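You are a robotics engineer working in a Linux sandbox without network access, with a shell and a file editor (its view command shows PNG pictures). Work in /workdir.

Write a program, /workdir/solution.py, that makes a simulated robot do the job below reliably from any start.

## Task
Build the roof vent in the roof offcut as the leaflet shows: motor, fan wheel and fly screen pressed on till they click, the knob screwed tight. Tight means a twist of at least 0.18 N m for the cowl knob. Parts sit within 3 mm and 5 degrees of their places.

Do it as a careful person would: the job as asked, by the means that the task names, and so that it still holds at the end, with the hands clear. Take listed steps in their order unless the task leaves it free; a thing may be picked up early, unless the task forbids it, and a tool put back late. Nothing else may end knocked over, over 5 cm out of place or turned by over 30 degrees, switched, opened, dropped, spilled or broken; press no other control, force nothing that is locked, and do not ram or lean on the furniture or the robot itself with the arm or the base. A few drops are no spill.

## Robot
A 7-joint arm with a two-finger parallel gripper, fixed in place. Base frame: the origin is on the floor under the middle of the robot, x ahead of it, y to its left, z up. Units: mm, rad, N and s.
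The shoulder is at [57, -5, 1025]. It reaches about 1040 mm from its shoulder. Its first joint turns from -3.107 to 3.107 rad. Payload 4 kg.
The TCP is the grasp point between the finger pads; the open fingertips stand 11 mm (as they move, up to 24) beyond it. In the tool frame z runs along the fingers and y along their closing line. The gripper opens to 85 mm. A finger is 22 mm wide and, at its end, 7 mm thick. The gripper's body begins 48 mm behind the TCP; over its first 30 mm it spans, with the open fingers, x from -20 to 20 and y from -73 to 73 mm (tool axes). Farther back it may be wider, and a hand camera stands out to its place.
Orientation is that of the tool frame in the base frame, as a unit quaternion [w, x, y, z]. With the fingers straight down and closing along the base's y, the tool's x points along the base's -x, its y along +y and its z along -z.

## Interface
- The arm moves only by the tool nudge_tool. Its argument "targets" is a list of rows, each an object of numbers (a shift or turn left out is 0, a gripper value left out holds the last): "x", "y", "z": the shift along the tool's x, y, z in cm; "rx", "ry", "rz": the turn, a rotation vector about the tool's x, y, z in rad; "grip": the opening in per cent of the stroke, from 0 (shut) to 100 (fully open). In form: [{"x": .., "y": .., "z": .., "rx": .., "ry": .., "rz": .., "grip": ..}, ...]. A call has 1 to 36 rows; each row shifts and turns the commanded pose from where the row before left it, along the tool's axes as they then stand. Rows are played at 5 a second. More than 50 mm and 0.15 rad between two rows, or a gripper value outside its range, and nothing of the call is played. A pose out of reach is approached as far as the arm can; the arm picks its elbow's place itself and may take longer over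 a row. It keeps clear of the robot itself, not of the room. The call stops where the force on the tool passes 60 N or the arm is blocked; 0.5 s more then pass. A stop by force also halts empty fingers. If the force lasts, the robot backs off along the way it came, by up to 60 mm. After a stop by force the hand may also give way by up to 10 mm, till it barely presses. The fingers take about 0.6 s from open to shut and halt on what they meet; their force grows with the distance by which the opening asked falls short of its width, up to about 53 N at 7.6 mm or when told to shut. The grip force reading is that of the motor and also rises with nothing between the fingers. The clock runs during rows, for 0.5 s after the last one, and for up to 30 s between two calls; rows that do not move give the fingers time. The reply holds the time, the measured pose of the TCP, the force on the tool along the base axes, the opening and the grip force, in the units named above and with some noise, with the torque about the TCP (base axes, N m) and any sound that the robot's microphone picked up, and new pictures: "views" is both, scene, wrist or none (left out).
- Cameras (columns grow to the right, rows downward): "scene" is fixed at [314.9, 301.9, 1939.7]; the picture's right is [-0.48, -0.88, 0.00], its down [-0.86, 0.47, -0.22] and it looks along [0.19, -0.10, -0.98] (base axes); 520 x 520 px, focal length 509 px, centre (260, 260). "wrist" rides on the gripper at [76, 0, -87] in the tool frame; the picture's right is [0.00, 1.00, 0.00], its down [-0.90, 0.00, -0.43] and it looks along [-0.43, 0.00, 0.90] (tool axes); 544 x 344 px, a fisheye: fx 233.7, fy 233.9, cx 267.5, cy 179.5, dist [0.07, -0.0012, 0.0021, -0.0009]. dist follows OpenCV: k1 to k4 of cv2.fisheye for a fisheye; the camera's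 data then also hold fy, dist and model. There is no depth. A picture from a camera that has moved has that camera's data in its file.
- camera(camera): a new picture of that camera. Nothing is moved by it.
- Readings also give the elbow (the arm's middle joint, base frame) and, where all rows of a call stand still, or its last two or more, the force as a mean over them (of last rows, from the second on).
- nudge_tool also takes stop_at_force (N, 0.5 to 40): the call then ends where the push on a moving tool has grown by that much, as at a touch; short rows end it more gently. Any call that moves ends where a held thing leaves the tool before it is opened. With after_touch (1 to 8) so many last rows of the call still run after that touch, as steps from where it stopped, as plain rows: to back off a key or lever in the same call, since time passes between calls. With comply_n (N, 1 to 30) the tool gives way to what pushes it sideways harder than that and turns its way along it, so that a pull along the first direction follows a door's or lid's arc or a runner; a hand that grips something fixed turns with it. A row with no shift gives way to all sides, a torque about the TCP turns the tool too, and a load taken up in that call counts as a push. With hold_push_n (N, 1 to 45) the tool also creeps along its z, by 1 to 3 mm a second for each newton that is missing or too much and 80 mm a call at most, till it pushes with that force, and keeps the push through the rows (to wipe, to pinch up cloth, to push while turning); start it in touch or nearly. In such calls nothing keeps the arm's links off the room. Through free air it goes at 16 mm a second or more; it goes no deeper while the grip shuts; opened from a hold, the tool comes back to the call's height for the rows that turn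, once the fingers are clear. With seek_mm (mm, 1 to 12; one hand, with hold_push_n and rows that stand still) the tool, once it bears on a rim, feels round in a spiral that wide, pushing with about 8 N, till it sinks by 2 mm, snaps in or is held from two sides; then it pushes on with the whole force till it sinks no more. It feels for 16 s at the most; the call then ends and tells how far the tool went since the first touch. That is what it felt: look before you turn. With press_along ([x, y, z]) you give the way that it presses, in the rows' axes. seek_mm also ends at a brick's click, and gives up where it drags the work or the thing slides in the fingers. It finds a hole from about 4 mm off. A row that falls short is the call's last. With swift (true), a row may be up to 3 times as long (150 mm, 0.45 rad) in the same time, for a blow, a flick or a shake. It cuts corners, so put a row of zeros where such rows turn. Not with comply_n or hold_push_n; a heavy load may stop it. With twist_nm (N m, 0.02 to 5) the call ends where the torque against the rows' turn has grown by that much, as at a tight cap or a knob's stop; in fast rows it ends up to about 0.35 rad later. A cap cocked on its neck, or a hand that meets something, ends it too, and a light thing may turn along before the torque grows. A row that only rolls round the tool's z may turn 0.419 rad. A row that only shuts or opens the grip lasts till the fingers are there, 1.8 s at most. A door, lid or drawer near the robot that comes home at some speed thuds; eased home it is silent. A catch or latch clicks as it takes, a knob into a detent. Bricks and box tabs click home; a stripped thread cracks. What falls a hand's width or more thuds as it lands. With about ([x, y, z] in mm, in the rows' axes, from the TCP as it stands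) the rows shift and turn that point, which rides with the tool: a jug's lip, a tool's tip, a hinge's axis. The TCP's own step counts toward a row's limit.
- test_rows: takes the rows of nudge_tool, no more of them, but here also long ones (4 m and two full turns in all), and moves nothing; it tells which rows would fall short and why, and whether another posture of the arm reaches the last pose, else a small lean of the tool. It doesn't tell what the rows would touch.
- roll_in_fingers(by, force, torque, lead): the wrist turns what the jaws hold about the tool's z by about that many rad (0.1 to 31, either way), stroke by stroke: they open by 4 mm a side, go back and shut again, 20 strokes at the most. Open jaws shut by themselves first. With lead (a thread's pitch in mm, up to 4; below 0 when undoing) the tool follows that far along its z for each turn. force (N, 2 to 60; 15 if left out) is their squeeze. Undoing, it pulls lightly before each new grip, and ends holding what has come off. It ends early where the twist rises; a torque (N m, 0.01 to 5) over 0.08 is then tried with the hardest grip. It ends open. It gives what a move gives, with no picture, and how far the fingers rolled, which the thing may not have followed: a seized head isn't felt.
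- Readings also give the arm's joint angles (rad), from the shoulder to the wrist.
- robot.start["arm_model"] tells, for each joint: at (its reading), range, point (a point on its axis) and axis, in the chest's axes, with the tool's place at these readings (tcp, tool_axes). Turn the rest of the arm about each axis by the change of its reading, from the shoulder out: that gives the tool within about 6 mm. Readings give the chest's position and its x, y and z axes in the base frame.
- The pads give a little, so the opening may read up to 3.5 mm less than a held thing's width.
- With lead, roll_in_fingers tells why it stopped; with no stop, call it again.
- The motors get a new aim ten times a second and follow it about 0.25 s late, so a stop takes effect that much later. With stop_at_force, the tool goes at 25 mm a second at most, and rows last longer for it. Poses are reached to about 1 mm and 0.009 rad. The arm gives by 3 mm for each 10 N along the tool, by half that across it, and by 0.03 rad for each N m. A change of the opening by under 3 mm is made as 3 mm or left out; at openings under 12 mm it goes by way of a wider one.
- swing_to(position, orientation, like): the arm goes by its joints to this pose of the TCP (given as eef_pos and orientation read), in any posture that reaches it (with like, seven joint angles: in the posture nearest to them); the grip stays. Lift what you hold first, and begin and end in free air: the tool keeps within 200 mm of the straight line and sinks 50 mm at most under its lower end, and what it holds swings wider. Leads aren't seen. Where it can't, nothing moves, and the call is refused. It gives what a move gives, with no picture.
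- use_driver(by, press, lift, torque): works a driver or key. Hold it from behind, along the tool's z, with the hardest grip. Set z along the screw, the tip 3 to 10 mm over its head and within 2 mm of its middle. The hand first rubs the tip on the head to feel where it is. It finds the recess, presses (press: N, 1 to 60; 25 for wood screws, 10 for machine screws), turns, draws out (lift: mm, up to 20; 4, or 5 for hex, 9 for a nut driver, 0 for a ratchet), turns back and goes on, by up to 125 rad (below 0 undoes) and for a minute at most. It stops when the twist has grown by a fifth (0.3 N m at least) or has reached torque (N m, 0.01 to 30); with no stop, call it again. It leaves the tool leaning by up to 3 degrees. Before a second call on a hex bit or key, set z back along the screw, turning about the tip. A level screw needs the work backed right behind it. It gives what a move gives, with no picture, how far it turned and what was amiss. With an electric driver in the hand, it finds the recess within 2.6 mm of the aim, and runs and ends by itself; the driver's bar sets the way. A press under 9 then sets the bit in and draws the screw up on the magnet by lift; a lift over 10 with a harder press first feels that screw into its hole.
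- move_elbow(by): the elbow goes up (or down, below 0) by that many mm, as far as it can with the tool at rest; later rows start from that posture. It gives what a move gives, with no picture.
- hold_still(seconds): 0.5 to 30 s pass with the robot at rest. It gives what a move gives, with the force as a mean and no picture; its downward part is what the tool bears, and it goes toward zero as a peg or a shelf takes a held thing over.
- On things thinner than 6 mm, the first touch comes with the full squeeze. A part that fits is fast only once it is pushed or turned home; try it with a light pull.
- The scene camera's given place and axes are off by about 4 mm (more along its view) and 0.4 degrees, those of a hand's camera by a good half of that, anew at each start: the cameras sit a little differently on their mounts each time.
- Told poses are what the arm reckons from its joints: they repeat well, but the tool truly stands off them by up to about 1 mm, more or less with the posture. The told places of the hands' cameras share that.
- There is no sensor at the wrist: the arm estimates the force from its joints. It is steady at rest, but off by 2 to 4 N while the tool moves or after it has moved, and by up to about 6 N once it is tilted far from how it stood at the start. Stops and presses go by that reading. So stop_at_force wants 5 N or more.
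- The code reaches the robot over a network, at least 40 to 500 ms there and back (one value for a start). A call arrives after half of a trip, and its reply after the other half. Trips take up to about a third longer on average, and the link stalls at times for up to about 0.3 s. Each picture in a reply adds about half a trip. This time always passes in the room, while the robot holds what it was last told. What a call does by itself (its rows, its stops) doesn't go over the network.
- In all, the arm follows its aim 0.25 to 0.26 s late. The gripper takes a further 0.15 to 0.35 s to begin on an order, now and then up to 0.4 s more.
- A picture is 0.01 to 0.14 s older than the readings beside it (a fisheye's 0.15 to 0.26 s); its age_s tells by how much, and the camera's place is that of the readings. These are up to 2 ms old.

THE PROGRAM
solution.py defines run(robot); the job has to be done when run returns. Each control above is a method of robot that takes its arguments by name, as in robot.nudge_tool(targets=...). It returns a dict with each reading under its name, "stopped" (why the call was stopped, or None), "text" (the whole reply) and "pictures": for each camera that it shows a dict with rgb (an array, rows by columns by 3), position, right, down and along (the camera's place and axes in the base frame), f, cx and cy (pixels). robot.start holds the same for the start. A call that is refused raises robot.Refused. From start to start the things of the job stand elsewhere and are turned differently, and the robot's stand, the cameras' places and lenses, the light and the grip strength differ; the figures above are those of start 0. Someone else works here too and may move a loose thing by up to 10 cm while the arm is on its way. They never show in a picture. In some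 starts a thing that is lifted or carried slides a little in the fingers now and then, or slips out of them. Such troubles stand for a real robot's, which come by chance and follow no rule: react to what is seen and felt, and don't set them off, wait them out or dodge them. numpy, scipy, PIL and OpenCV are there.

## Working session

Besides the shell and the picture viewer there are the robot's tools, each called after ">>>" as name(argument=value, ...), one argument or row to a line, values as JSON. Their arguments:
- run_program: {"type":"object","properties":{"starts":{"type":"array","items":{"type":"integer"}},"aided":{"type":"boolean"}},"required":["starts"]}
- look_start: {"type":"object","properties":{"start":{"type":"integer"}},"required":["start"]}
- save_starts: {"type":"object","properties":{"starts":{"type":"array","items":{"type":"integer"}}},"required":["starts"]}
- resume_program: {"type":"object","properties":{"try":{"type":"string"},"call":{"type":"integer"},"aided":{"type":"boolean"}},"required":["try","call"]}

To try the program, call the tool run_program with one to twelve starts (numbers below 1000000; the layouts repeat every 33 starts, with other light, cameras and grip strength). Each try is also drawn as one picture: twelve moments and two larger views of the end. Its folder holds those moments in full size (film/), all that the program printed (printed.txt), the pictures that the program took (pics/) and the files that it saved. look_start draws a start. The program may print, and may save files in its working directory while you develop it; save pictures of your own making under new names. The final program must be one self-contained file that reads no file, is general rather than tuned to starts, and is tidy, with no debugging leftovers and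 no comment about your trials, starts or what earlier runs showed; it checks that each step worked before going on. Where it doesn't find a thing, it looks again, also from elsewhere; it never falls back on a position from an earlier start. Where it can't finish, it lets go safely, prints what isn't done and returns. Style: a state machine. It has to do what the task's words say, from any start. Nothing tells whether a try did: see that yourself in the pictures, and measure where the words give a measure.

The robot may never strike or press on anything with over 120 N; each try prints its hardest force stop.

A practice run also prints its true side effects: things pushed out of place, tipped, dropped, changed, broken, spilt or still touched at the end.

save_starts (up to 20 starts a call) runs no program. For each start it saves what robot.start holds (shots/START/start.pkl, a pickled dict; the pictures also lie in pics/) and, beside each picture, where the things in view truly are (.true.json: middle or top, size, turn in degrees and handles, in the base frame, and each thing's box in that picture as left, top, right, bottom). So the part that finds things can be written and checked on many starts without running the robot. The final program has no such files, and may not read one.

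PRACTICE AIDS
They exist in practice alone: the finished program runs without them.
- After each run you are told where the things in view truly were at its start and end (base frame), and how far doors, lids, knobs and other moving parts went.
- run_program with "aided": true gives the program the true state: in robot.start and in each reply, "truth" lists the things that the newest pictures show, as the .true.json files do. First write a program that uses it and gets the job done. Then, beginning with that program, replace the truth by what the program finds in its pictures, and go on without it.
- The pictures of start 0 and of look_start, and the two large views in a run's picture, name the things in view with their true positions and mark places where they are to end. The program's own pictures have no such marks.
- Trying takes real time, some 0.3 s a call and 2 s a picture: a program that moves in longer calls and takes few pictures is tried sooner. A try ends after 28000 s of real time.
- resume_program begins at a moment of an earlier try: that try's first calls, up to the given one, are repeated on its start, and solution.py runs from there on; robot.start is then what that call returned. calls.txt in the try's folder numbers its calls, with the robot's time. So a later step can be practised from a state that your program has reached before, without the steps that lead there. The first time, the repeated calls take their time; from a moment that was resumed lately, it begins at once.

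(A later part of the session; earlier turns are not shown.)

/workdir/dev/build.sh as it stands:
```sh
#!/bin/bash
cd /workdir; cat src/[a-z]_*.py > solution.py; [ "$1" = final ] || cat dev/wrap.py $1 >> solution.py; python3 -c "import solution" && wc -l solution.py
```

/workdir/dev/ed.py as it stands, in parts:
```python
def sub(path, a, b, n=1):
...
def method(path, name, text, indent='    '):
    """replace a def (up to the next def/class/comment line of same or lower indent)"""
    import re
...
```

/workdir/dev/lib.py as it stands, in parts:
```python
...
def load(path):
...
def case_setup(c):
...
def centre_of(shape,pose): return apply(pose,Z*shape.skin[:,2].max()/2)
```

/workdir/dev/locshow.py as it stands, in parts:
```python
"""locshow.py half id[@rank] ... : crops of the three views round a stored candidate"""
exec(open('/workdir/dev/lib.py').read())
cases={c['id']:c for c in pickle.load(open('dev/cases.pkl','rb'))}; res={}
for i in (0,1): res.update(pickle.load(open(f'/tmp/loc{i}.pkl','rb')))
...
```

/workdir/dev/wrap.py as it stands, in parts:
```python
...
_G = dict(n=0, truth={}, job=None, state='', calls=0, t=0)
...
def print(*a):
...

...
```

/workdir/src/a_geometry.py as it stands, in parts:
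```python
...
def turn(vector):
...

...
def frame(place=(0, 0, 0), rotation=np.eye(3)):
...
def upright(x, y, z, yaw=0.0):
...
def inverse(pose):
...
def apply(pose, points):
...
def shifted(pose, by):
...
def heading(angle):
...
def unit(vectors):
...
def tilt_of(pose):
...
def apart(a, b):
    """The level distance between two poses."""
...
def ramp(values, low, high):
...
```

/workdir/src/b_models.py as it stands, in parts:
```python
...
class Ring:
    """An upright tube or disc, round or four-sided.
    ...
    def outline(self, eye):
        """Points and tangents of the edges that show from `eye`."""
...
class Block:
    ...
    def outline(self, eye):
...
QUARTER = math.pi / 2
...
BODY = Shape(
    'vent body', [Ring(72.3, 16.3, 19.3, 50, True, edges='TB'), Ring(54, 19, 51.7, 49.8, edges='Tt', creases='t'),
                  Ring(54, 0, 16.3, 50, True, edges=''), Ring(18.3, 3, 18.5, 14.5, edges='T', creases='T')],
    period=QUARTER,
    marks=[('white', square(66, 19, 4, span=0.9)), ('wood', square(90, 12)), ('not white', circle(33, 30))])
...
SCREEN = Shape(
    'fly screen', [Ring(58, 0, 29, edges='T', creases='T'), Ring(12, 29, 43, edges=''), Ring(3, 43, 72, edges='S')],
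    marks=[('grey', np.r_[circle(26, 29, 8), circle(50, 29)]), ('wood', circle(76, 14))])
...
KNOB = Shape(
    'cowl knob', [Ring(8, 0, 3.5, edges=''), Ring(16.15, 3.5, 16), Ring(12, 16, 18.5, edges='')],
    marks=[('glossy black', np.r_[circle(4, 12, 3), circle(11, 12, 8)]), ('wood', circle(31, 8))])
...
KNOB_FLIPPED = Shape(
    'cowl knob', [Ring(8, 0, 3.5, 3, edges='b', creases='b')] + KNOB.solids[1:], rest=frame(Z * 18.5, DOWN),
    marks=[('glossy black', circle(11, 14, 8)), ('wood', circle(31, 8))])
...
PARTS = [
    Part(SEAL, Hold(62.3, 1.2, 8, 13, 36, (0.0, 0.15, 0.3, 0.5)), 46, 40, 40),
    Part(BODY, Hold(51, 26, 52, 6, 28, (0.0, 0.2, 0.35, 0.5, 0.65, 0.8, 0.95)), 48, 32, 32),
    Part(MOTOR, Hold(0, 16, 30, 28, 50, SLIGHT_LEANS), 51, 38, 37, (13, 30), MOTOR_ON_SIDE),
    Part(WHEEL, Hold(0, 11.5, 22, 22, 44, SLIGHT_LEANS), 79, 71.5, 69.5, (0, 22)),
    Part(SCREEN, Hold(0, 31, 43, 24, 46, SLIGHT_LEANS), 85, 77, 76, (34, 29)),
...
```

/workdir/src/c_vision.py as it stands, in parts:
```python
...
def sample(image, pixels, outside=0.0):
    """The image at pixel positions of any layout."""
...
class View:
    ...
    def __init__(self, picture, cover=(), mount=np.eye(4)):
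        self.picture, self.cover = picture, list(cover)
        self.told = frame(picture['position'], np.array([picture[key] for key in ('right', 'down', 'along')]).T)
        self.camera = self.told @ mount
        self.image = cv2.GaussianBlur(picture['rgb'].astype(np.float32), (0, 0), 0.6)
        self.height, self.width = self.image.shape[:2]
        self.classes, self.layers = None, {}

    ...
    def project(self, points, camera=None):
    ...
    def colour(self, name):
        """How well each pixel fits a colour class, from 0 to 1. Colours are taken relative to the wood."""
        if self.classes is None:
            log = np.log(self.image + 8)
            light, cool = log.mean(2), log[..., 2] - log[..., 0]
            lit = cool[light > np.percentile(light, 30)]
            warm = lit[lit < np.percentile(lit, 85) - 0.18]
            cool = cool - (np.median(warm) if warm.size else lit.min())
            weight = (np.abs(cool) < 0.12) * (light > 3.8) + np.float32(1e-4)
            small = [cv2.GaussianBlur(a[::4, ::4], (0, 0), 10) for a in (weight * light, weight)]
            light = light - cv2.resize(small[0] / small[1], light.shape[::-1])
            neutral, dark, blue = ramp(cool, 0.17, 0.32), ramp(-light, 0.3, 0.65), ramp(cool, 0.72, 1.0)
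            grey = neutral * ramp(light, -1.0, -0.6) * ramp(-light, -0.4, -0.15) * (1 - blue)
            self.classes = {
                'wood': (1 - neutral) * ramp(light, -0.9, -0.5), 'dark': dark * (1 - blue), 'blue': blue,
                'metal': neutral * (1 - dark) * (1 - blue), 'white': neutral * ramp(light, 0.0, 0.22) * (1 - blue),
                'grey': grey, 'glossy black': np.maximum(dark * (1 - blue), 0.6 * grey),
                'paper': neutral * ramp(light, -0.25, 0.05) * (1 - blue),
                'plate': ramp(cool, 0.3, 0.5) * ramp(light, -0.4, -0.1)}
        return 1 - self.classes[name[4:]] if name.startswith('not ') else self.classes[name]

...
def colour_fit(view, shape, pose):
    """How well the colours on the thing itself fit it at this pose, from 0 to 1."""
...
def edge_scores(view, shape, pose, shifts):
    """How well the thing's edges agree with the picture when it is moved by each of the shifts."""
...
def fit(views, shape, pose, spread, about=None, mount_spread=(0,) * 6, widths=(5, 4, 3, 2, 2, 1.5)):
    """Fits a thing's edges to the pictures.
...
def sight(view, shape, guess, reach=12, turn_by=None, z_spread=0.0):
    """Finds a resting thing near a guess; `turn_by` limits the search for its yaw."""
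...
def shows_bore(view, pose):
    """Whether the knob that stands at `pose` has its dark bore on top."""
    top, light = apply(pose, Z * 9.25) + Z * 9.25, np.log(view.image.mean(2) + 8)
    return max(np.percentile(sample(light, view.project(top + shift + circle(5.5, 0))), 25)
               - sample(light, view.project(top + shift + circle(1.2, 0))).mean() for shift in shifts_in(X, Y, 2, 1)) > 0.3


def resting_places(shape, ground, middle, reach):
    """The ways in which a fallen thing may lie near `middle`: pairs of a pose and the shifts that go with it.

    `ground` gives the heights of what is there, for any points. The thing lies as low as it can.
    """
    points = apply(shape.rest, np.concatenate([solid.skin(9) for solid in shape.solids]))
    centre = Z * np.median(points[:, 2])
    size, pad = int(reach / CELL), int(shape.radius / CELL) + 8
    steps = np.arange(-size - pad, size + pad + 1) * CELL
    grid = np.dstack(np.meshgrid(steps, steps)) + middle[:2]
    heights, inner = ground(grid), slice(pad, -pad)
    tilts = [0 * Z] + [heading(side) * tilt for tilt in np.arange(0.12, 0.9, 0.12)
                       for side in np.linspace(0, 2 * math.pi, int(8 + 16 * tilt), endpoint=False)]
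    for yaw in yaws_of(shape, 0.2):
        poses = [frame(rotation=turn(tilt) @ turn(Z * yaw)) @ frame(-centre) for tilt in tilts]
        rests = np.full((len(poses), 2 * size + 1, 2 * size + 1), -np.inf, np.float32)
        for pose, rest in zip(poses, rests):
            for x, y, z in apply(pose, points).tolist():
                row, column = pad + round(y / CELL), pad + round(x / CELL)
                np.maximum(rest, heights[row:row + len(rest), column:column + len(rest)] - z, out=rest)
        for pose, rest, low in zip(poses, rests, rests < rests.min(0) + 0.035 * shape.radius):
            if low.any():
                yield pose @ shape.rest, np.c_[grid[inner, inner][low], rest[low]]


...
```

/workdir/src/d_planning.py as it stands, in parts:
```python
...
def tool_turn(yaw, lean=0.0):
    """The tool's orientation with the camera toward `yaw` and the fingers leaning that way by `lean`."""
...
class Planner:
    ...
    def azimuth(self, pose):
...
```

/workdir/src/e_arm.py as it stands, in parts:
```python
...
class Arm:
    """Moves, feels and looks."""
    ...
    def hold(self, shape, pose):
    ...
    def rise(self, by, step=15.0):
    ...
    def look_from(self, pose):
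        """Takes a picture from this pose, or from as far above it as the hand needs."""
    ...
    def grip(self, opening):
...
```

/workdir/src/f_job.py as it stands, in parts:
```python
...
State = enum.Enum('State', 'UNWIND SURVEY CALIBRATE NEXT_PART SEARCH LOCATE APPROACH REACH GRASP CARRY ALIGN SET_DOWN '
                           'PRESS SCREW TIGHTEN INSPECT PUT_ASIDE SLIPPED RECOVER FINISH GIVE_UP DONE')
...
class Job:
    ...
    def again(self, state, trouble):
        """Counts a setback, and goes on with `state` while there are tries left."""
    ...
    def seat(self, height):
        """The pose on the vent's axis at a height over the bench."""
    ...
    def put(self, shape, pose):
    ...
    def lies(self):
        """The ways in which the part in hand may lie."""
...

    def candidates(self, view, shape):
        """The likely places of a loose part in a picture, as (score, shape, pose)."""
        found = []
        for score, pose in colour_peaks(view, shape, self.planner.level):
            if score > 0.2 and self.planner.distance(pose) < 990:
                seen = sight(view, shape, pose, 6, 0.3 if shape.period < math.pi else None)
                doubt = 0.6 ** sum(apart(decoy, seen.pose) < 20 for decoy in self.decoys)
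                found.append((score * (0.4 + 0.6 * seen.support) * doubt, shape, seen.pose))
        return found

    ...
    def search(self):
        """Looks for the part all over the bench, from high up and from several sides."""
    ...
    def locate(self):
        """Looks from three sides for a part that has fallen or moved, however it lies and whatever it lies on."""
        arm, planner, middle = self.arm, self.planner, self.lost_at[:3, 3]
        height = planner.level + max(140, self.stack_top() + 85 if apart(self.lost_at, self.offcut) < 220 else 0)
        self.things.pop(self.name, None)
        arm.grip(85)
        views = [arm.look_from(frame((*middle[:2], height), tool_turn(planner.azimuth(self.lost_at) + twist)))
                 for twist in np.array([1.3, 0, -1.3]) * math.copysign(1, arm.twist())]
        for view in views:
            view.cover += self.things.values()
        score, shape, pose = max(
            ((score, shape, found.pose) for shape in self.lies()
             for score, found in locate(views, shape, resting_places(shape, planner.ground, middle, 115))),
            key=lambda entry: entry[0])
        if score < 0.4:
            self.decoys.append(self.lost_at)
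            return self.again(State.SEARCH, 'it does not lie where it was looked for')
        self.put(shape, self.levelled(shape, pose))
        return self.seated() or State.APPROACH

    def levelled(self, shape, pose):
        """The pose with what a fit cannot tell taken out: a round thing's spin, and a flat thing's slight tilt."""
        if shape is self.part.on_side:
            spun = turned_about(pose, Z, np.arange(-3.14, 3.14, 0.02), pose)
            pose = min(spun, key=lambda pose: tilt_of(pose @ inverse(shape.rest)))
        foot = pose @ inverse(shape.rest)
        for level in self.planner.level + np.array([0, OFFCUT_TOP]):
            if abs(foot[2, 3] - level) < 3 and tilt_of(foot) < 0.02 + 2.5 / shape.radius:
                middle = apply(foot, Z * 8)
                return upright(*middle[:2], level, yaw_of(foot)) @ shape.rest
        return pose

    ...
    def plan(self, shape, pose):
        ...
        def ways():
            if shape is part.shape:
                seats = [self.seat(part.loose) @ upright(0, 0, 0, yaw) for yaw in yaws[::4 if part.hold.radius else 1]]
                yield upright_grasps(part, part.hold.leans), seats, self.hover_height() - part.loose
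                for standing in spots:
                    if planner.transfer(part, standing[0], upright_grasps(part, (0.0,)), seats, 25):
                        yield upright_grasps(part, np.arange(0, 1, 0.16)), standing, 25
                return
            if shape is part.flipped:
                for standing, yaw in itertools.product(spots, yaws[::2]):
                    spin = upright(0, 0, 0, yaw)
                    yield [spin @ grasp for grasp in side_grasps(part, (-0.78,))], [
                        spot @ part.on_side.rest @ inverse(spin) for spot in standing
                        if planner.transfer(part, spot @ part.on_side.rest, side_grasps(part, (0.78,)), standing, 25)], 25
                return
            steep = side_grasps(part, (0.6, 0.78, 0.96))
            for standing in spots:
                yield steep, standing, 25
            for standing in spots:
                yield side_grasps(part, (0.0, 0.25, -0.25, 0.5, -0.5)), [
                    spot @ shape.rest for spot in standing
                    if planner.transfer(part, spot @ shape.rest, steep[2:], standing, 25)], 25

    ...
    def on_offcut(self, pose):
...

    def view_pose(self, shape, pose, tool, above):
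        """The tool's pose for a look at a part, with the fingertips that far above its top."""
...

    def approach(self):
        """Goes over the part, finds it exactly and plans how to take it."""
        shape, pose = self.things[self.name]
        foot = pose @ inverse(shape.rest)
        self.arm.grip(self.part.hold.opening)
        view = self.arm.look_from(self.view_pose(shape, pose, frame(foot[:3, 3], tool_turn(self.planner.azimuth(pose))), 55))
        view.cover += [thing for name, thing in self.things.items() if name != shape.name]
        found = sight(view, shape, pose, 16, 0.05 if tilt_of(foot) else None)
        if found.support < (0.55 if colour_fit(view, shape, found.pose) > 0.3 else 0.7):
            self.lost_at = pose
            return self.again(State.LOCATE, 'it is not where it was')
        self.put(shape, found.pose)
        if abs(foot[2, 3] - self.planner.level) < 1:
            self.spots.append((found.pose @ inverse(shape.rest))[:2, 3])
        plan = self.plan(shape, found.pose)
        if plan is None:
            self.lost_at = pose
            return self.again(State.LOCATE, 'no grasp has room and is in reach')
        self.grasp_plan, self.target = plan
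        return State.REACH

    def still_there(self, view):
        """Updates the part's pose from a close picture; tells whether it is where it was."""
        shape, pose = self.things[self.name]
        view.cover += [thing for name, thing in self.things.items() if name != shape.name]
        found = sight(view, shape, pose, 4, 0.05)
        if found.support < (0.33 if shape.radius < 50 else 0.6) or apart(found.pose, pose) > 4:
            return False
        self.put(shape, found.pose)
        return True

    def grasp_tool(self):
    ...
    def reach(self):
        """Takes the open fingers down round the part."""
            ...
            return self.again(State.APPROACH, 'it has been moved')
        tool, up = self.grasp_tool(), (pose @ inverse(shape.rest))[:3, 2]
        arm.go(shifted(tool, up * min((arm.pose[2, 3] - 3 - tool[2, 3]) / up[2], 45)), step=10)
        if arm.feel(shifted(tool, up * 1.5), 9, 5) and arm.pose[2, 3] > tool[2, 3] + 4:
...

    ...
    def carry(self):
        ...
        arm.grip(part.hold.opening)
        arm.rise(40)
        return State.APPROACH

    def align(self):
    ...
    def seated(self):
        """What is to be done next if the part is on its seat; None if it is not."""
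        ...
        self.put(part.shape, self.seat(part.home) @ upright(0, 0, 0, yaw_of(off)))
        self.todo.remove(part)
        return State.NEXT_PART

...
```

```bash
cd /workdir; cat > /tmp/e.py <<'E'
exec(open('/workdir/dev/ed.py').read())
sub(V,'''    tilts = [0 * Z] + [heading(side) * tilt for tilt in np.arange(0.12, 0.9, 0.12)
                       for side in np.linspace(0, 2 * math.pi, int(8 + 16 * tilt), endpoint=False)]
''','''    rolls = abs(shape.rest[2, 2]) < 0.5
    tilts = [0 * Z] + [heading(QUARTER + side) * tilt for tilt in np.arange(0.12, 0.9, 0.12)
                       for side in np.linspace(0, 2 * math.pi, 2 if rolls else int(8 + 16 * tilt), endpoint=False)]
''')
sub(V,"turn(tilt) @ turn(Z * yaw)","turn(Z * yaw) @ turn(tilt)")
method(V,'locate','''
def stands_out(view, shape, pose, shifts):
    """How well the thing's own colours fit at each shift, and differ from those round it."""
    def pixels(points):
        return view.project(apply(pose @ inverse(shape.rest), points) + shifts[:, None])

    score = 1
    for name, points in shape.marks:
        if name != 'wood':
            score = score * sample(view.colour(name), pixels(points), 0.3).mean(1)
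    around = sample(view.log, pixels(np.concatenate([points for name, points in shape.marks if name == 'wood'])))
    own = np.median(sample(view.log, pixels(shape.marks[0][1])), 1, keepdims=True)
    light = (around - own).mean(2, keepdims=True)
    return score * ramp(np.abs(light[..., 0]) / 3 + np.linalg.norm(around - own - light, axis=2), 0.04, 0.16).mean(1)


def locate(views, shape, places):
    """The sightings of a fallen thing at the likeliest of its resting places, with their scores."""
    def mean(measure, pose, shifts):
        return sum(measure(view, shape, pose, shifts) for view in views) / len(views)

    seeds = []
    for pose, shifts in places:
        scores = mean(stands_out, pose, shifts)
        for _ in range(3):
            best = scores.argmax()
            near = np.linalg.norm(shifts - shifts[best], axis=1) < 12
            seeds.append((scores[best], shifted(pose, shifts[best]), shifts[near] - shifts[best]))
            scores[near] = 0
    matches = []
    for _, pose, shifts in sorted(seeds, key=lambda seed: -seed[0])[:40]:
        scores = mean(edge_scores, pose, shifts) * mean(stands_out, pose, shifts)
        matches.append((scores.max(), shifted(pose, shifts[scores.argmax()])))
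    for _, pose in sorted(matches, key=lambda match: -match[0])[:8]:
        found = fit(views, shape, pose, (4, 4, 4, 0.08, 0.08, 0.1 * bool(shape.period)), widths=(7, 5, 4, 3, 2, 1.5))
        yield found.support * mean(stands_out, found.pose, np.zeros((1, 3)))[0] ** 0.5, found
''','')
sub(V,'''        self.height, self.width = self.image.shape[:2]
''','''        self.log = np.log(self.image + 8)
        self.height, self.width = self.image.shape[:2]
''')
sub(V,'''            log = np.log(self.image + 8)
            light, cool = log.mean(2), log[..., 2] - log[..., 0]''','''            light, cool = self.log.mean(2), self.log[..., 2] - self.log[..., 0]''')
sub(V,"np.log(view.image.mean(2) + 8)","view.log.mean(2)")
sub(V,"np.maximum(dark * (1 - blue), 0.6 * grey)","np.maximum(dark * ramp(cool, 0.05, 0.25) * (1 - blue), 0.6 * grey)")
E
python3 /tmp/e.py; cat > dev/locbench.py <<'E'
"""locbench.py I [filter] : LOCATE benchmark, half I"""
exec(open('/workdir/dev/lib.py').read())
import re,os
cases=[c for c in pickle.load(open('dev/cases.pkl','rb')) if not c['id'].startswith(('024_115','024_113:04','024_113:05')) and re.search((sys.argv+[''])[2],c['id']+' '+c['part'])]
fn=f'/tmp/loc{sys.argv[1]}.pkl'; out={}
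for c in cases[int(sys.argv[1])::2]:
    views,pl,part,lost=case_setup(c); res=[]; t0=time.time()
    for k,shape in enumerate((part.shape,part.on_side,part.flipped)):
        if shape:
            for sc,f in locate(views,shape,resting_places(shape,pl.ground,lost[:3,3],115)): res.append((sc,k,f,shape))
    res.sort(key=lambda r:-r[0]); t=c['truth']
    out[c['id']]=[(sc,k,tuple(f)) for sc,k,f,_ in res]
    ok=[r for r in res if t and math.dist(centre_of(part.shape,r[2].pose),t['centre'])<4]
    bad=[r for r in res if not t or math.dist(centre_of(part.shape,r[2].pose),t['centre'])>12]
    def fmt(r):
        full=sum(len(r[3].outline(r[2].pose,v.eye)[0]) for v in views)
        g=np.mean([edge_scores(v,r[3],r[2].pose,np.zeros((1,3)))[0] for v in views])
        return f"{r[0]:.2f} sup {r[2].support:.2f} vis {r[2].count/full:.2f} gr {g:.2f} tilt {math.degrees(tilt_of(r[2].pose)):.0f}"
    print(c['id'][4:],c['part'].split()[-1],'near' if c['near'] else 'far',t and t['tilt'],'| true',ok and fmt(ok[0]),'| false',bad and fmt(bad[0]),f'{time.time()-t0:.0f}s',flush=True)
pickle.dump(out,open(fn,'wb'))
E
cat > dev/lb.sh <<'E'
#!/bin/bash
cd /workdir; export OMP_NUM_THREADS=1 OPENBLAS_NUM_THREADS=1
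python3 dev/locbench.py 0 "$1" > /tmp/o0 & python3 dev/locbench.py 1 "$1" > /tmp/o1; wait; sort -k2,3 /tmp/o0 /tmp/o1
E
chmod +x dev/lb.sh; time dev/lb.sh
```

```text
122:046 body far 17 | true [] | false 0.16 sup 0.27 vis 0.46 gr 0.14 tilt 13 23s
122:055 body far 17 | true [] | false 0.17 sup 0.30 vis 0.45 gr 0.15 tilt 14 23s
113:019 body near 5 | true 0.72 sup 0.92 vis 0.79 gr 0.74 tilt 5 | false [] 26s
113:030 body near 0 | true 0.88 sup 0.93 vis 0.98 gr 0.74 tilt 0 | false [] 21s
116:020 body near 0 | true 0.65 sup 0.88 vis 0.96 gr 0.71 tilt 0 | false 0.22 sup 0.29 vis 0.93 gr 0.30 tilt 8 25s
116:029 body near 0 | true 0.59 sup 0.89 vis 0.95 gr 0.69 tilt 0 | false 0.19 sup 0.25 vis 0.93 gr 0.27 tilt 8 24s
118:019 body near 0 | true 0.65 sup 0.92 vis 0.96 gr 0.68 tilt 0 | false 0.24 sup 0.30 vis 0.92 gr 0.20 tilt 5 24s
118:028 body near 0 | true 0.65 sup 0.91 vis 0.96 gr 0.68 tilt 0 | false [] 24s
121:020 body near 0 | true 0.76 sup 0.93 vis 0.95 gr 0.70 tilt 0 | false [] 22s
121:029 body near 0 | true 0.70 sup 0.91 vis 0.96 gr 0.68 tilt 0 | false [] 24s
122:020 body near 9 | true 0.69 sup 0.84 vis 0.90 gr 0.64 tilt 9 | false [] 24s
122:028 body near 17 | true [] | false 0.26 sup 0.33 vis 0.99 gr 0.35 tilt 3 20s
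122:037 body near 17 | true [] | false 0.26 sup 0.34 vis 0.99 gr 0.36 tilt 7 22s
112:086 cowl near 21 | true 0.91 sup 0.98 vis 0.97 gr 0.71 tilt 22 | false [] 8s
114:165 cowl near 15 | true 0.96 sup 1.00 vis 1.00 gr 0.80 tilt 15 | false 0.36 sup 0.37 vis 1.00 gr 0.34 tilt 11 6s
119:087 cowl near 0 | true 0.93 sup 0.97 vis 0.90 gr 0.70 tilt 0 | false 0.43 sup 0.45 vis 1.00 gr 0.37 tilt 13 6s
123:071 cowl near 0 | true 0.98 sup 0.99 vis 0.88 gr 0.74 tilt 0 | false 0.47 sup 0.47 vis 1.00 gr 0.41 tilt 11 7s
112:100 knob far 90 | true [] | false 0.32 sup 0.56 vis 0.79 gr 0.29 tilt 71 31s
114:188 knob far 90 | true [] | false 0.51 sup 0.62 vis 0.67 gr 0.37 tilt 59 30s
119:094 knob far 90 | true [] | false 0.25 sup 0.49 vis 0.66 gr 0.19 tilt 128 28s
123:078 knob far 180 | true [] | false 0.29 sup 0.43 vis 0.79 gr 0.12 tilt 67 29s
123:082 knob far 180 | true [] | false 0.45 sup 0.68 vis 0.33 gr 0.56 tilt 100 28s
123:104 knob far 180 | true [] | false 0.29 sup 0.45 vis 0.62 gr 0.33 tilt 104 26s
123:108 knob far 180 | true [] | false 0.41 sup 0.50 vis 0.36 gr 0.35 tilt 87 28s
112:105 knob near 90 | true 0.76 sup 0.78 vis 0.87 gr 0.66 tilt 93 | false 0.23 sup 0.33 vis 1.00 gr 0.13 tilt 2 30s
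114:179 knob near 180 | true 1.00 sup 1.00 vis 1.00 gr 0.87 tilt 1 | false 0.16 sup 0.32 vis 1.00 gr 0.08 tilt 28 34s
114:192 knob near 90 | true 0.74 sup 0.79 vis 0.83 gr 0.45 tilt 80 | false [] 27s
114:196 knob near 90 | true 0.71 sup 0.74 vis 0.83 gr 0.39 tilt 82 | false 0.55 sup 0.61 vis 1.00 gr 0.21 tilt 117 26s
119:099 knob near 90 | true 0.69 sup 0.70 vis 0.89 gr 0.69 tilt 92 | false 0.12 sup 0.19 vis 0.33 gr 0.01 tilt 1 27s
119:103 knob near 90 | true 0.72 sup 0.72 vis 0.81 gr 0.66 tilt 90 | false 0.14 sup 0.23 vis 0.33 gr 0.02 tilt 1 27s
123:095 knob near 169 | true 0.95 sup 0.95 vis 1.00 gr 0.91 tilt 8 | false [] 28s
114:075 motor far 90 | true [] | false 0.56 sup 0.64 vis 0.74 gr 0.30 tilt 69 20s
114:081 motor far 90 | true [] | false 0.45 sup 0.48 vis 0.83 gr 0.27 tilt 69 19s
120:079 motor far 43 | true [] | false 0.45 sup 0.57 vis 0.83 gr 0.41 tilt 83 20s
112:026 motor near 90 | true 0.86 sup 0.86 vis 0.91 gr 0.55 tilt 91 | false 0.60 sup 0.60 vis 0.70 gr 0.34 tilt 78 18s
112:048 motor near 0 | true 0.75 sup 0.80 vis 0.67 gr 0.53 tilt 4 | false 0.53 sup 0.60 vis 0.63 gr 0.27 tilt 52 20s
114:110 motor near 90 | true 0.86 sup 0.88 vis 0.88 gr 0.41 tilt 91 | false 0.49 sup 0.50 vis 0.67 gr 0.41 tilt 77 20s
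114:122 motor near 90 | true 0.90 sup 0.90 vis 0.88 gr 0.47 tilt 93 | false 0.48 sup 0.53 vis 0.73 gr 0.13 tilt 7 17s
117:049 motor near 61 | true 0.78 sup 0.85 vis 0.83 gr 0.50 tilt 63 | false 0.29 sup 0.31 vis 0.81 gr 0.03 tilt 5 21s
117:053 motor near 61 | true 0.79 sup 0.85 vis 0.84 gr 0.48 tilt 63 | false 0.33 sup 0.35 vis 0.79 gr 0.04 tilt 3 22s
119:039 motor near 0 | true 0.69 sup 0.69 vis 0.84 gr 0.53 tilt 4 | false 0.44 sup 0.56 vis 0.86 gr 0.29 tilt 133 18s
120:043 motor near 43 | true [] | false 0.47 sup 0.52 vis 0.81 gr 0.26 tilt 63 20s
120:047 motor near 43 | true [] | false 0.44 sup 0.47 vis 0.83 gr 0.15 tilt 109 20s
114:150 screen near 24 | true 0.86 sup 0.91 vis 0.99 gr 0.70 tilt 23 | false [] 7s
119:062 screen near 29 | true [] | false 0.34 sup 0.38 vis 0.98 gr 0.21 tilt 21 7s
119:071 screen near 29 | true [] | false 0.29 sup 0.36 vis 0.82 gr 0.31 tilt 22 7s
123:055 screen near 0 | true 0.97 sup 0.98 vis 1.00 gr 0.63 tilt 1 | false 0.26 sup 0.33 vis 1.00 gr 0.19 tilt 16 7s
112:013 seal near 0 | true 0.82 sup 0.94 vis 0.99 gr 0.83 tilt 0 | false [] 14s
114:016 seal near 0 | true 0.90 sup 0.95 vis 1.00 gr 0.81 tilt 0 | false [] 14s
114:025 seal near 0 | true 0.87 sup 0.94 vis 1.00 gr 0.81 tilt 0 | false 0.43 sup 0.61 vis 0.71 gr 0.52 tilt 2 13s
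117:018 seal near 0 | true 0.64 sup 0.88 vis 0.95 gr 0.81 tilt 0 | false [] 14s
119:012 seal near 0 | true 0.59 sup 0.94 vis 0.84 gr 0.84 tilt 0 | false [] 14s
120:016 seal near 0 | true 0.76 sup 0.93 vis 1.00 gr 0.82 tilt 0 | false [] 13s
112:063 wheel near 12 | true 0.98 sup 0.98 vis 1.00 gr 0.76 tilt 12 | false [] 14s
123:039 wheel near 13 | true 0.97 sup 0.97 vis 0.93 gr 0.76 tilt 12 | false [] 11s
real	9m12.685s
user	17m27.209s
sys	0m0.858s
```

```bash
cd /workdir; cat > /tmp/e.py <<'E'
exec(open('/workdir/dev/ed.py').read())
sub(M,"""[Ring(58, 0, 29, edges='T', creases='T'), Ring(12, 29, 43, edges=''), Ring(3, 43, 72, edges='S')],""",
"""[Ring(58, 0, 29, 54.5, edges='T', creases='T'), Ring(55, 26, 29, edges=''),
                   Ring(12, 29, 43, edges=''), Ring(3, 43, 72, edges='S')],""")
sub(V,'''        yield found.support * mean(stands_out, found.pose, np.zeros((1, 3)))[0] ** 0.5, found''',
'''        shown = found.count / sum(len(shape.outline(found.pose, view.eye)[0]) for view in views)
        yield found.support * (mean(stands_out, found.pose, np.zeros((1, 3)))[0] * min(1, shown / 0.7)) ** 0.3, found''')
E
python3 /tmp/e.py; dev/lb.sh 'screen|122:0[23]' ; python3 dev/locshow.py 110 024_122:028 024_122:037 024_119:062 024_119:071
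```

```text
122:020 body near 9 | true 0.75 sup 0.84 vis 0.90 gr 0.64 tilt 9 | false [] 22s
122:028 body near 17 | true [] | false 0.29 sup 0.35 vis 0.99 gr 0.33 tilt 8 20s
122:037 body near 17 | true [] | false 0.29 sup 0.34 vis 0.99 gr 0.36 tilt 7 20s
114:150 screen near 24 | true 0.88 sup 0.91 vis 0.99 gr 0.70 tilt 23 | false [] 6s
119:062 screen near 29 | true 0.81 sup 0.86 vis 0.99 gr 0.64 tilt 27 | false 0.28 sup 0.30 vis 1.00 gr 0.21 tilt 22 7s
119:071 screen near 29 | true 0.80 sup 0.89 vis 0.89 gr 0.65 tilt 27 | false [] 6s
123:055 screen near 0 | true 0.98 sup 0.98 vis 1.00 gr 0.63 tilt 1 | false 0.24 sup 0.28 vis 1.00 gr 0.17 tilt 8 6s
```

View /tmp/a.png

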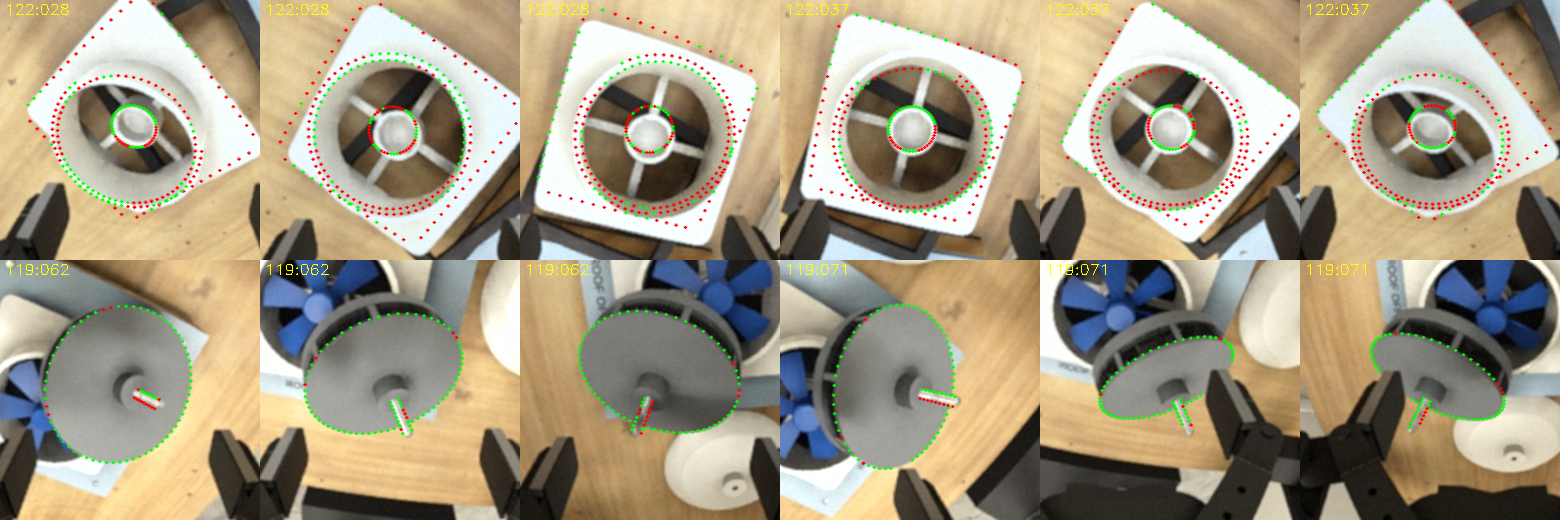

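```bash
cd /workdir; cat > /tmp/e.py <<'E'
exec(open('/workdir/dev/ed.py').read())
sub(J,'''                doubt = 0.6 ** sum(apart(decoy, seen.pose) < 20 for decoy in self.decoys)
                found.append((score * (0.4 + 0.6 * seen.support) * doubt, shape, seen.pose))''',
'''                found.append((score * (0.4 + 0.6 * seen.support) * 0.6 ** self.letdowns(seen.pose), shape, seen.pose))''')
sub(J,'''    def candidates(self, view, shape):''','''    def letdowns(self, pose):
        """How often the part has been sought in vain at this place."""
        return sum(apart(decoy, pose) < 20 for decoy in self.decoys)

    def candidates(self, view, shape):''')
sub(J,'''            ((score, shape, found.pose) for shape in self.lies()
''','''            ((score * 0.85 ** self.letdowns(found.pose), shape, found.pose) for shape in self.lies()
''')
sub(J,'''        if score < 0.4:
            self.decoys.append(self.lost_at)
            return self.again(State.SEARCH, 'it does not lie where it was looked for')
        self.put(shape, self.levelled(shape, pose))
        return self.seated() or State.APPROACH
''','''        if score < 0.5:
            self.decoys.append(self.lost_at)
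        if score < max(0.45, 0.72 - 0.05 * self.setbacks):
            return self.again(State.SEARCH, 'it does not lie where it was looked for')
        if self.part.on_side and abs(pose[2, 2]) < 0.8:
            shape = self.part.on_side
        pose = self.levelled(shape, pose)
        self.put(shape, pose)
        if shape is BODY:       # it may have knocked the seal, which is then looked at again
            self.todo = list(PARTS)
        return self.seated() or (State.NEXT_PART if shape is BODY and self.on_bench(pose) else State.APPROACH)
''')
sub(J,"if abs(foot[2, 3] - level) < 3 and","if abs(foot[2, 3] - level) < 4 and")
sub(J,'''            if shape is part.shape:
                seats = [self.seat(part.loose) @ upright(0, 0, 0, yaw) for yaw in yaws[::4 if part.hold.radius else 1]]
                yield upright''','''            if shape is part.shape:
                seats = [self.seat(part.loose) @ upright(0, 0, 0, yaw) for yaw in yaws[::4 if part.hold.radius else 1]]
                if part is self.todo[0]:
                    yield upright''')
sub(J,'''    def view_pose(self''','''    def on_bench(self, foot):
        return abs(foot[2, 3] - self.planner.level) < 1 and tilt_of(foot) < 0.02

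    def view_pose(self''')
method(J,'approach','''
    def approach(self):
        """Goes over the part, finds it exactly and plans how to take it."""
        part, (shape, pose) = self.part, self.things[self.name]
        foot = pose @ inverse(shape.rest)
        self.arm.grip(part.hold.opening)
        view = self.arm.look_from(self.view_pose(shape, pose, frame(foot[:3, 3], tool_turn(self.planner.azimuth(pose))), 55))
        view.cover += [thing for name, thing in self.things.items() if name != shape.name]
        found = sight(view, shape, pose, 16, 0.05 if tilt_of(foot) > 0.02 else None)
        if found.support < (0.55 if colour_fit(view, shape, found.pose) > 0.3 else 0.7):
            return self.lose('it is not where it was')
        pose = found.pose
        if shape in (KNOB, KNOB_FLIPPED) and shows_bore(view, pose) != (shape is KNOB_FLIPPED):
            shape, pose = KNOB if shape is KNOB_FLIPPED else KNOB_FLIPPED, pose @ KNOB_FLIPPED.rest
        self.put(shape, pose)
        if self.on_bench(foot):
            self.spots.append((pose @ inverse(shape.rest))[:2, 3])
        if state := self.seated():
            return state
        plan = self.plan(shape, pose)
        if plan is None:
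            return self.lose('no grasp has room and is in reach')
        self.grasp_plan, self.target = plan
        return State.REACH

    def lose(self, trouble):
        """Doubts the part's place, and has it looked for afresh round there."""
        self.lost_at = self.things[self.name][1]
        self.decoys.append(self.lost_at)
        return self.again(State.LOCATE, trouble)
''')
sub(J,'''        tool, up = self.grasp_tool(), (pose @ inverse(shape.rest))[:3, 2]
''','''        tool = self.grasp_tool()
        up = unit(Z - tool[:3, 1] * tool[2, 1])     # as steep as can be between the pads
''')
sub(J,'''        arm.rise(40)
        return State.APPROACH
''','''        arm.rise(40)
        return State.NEXT_PART
''')
sub(J,"        self.todo.remove(part)\n","        self.todo = PARTS[PARTS.index(part) + 1:]\n")
E
python3 /tmp/e.py; python3 - <<'E'
import json,glob,collections
R=collections.defaultdict(list)
for f in glob.glob('/workdir/shots/*/pics/*scene*.true.json'):
    t=json.load(open(f)); t=t['things'] if isinstance(t,dict) else t
    for x in t: R[x['name']].append((x.get('centre') or x.get('top'),x.get('size')))
for k,v in R.items(): print(k,len(v),v[0], max((a[1] or [0,0,0])[-1] for a in v))
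E
```

```text
square seal 53 ([548.0, 403.0, 854.0], [138.0, 138.0, 8.0]) 8.0
vent body 53 ([853.0, 505.0, 876.0], [144.0, 144.0, 52.0]) 52.0
vent cowl 53 ([739.0, -147.0, 870.0], [164.0, 164.0, 41.0]) 41.0
fan motor 53 ([690.0, 339.0, 864.0], [28.0, 28.0, 42.0]) 42.0
fan wheel 53 ([498.0, 167.0, 861.0], [92.0, 86.0, 22.0]) 22.0
fly screen 53 ([551.0, -111.0, 886.0], [116.0, 116.0, 72.0]) 72.0
cowl knob 53 ([497.0, -209.0, 859.0], [32.0, 32.0, 19.0]) 19.0
roof offcut 27 ([615.0, 100.0, 870.0], [220.0, 200.0, 40.0]) 40.0
vent leaflet 3 ([849.0, 100.0, 983.0], [420.0, 193.0, 265.0]) 265.0
```

```bash
cd /workdir; cat > dev/inject.py <<'E'

# practice only: lets parts fall on the way
import random as _rnd, os as _os
_R = _rnd.Random(); _DONE = set(); _ARM = {}
_P = {'square seal': .4, 'vent body': .4, 'fan motor': .6, 'fan wheel': .5, 'fly screen': .5, 'vent cowl': .5, 'cowl knob': .9}
_play = Arm.play
def _drop_play(self, rows, **o):
    if self.held and _G['state'] in ('carry', 'align') and not o and len(rows) > 3:
        name = self.held[0].name; job = _G['job']
        if name not in _DONE and (job.on_offcut(job.target) or _R.random() < .25):
            if name not in _ARM: _ARM[name] = 'none' if _R.random() > _P[name] else 'align' if _R.random() < .1 else 'carry'
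            if _ARM[name] == _G['state']:
                _DONE.add(name); n = len(rows) - 3; k = min(n - 1, 30, int(n * _R.uniform(.05, 1)))
                rows = [dict(r) for r in rows[:k + 3]]; rows[max(k - 1, 0)]['grip'] = (self.gap + 5) / .85
                print(f'INJECT {name} at row {k} of {n}')
                held, self.held = self.held, None
                _play(self, rows); _play(self, [{'grip': 0.0}]); self.held = held
                raise Dropped
    return _play(self, rows, **o)
Arm.play = _drop_play
E
python3 -m pyflakes --version 2>/dev/null; dev/build.sh dev/inject.py; df -h /workdir | tail -1; du -sh runs; rm -rf runs/021_* runs/01*
```

```text
1747 solution.py
/dev/vda        252G  3.8G   78G   5% /
2.2G	runs
```

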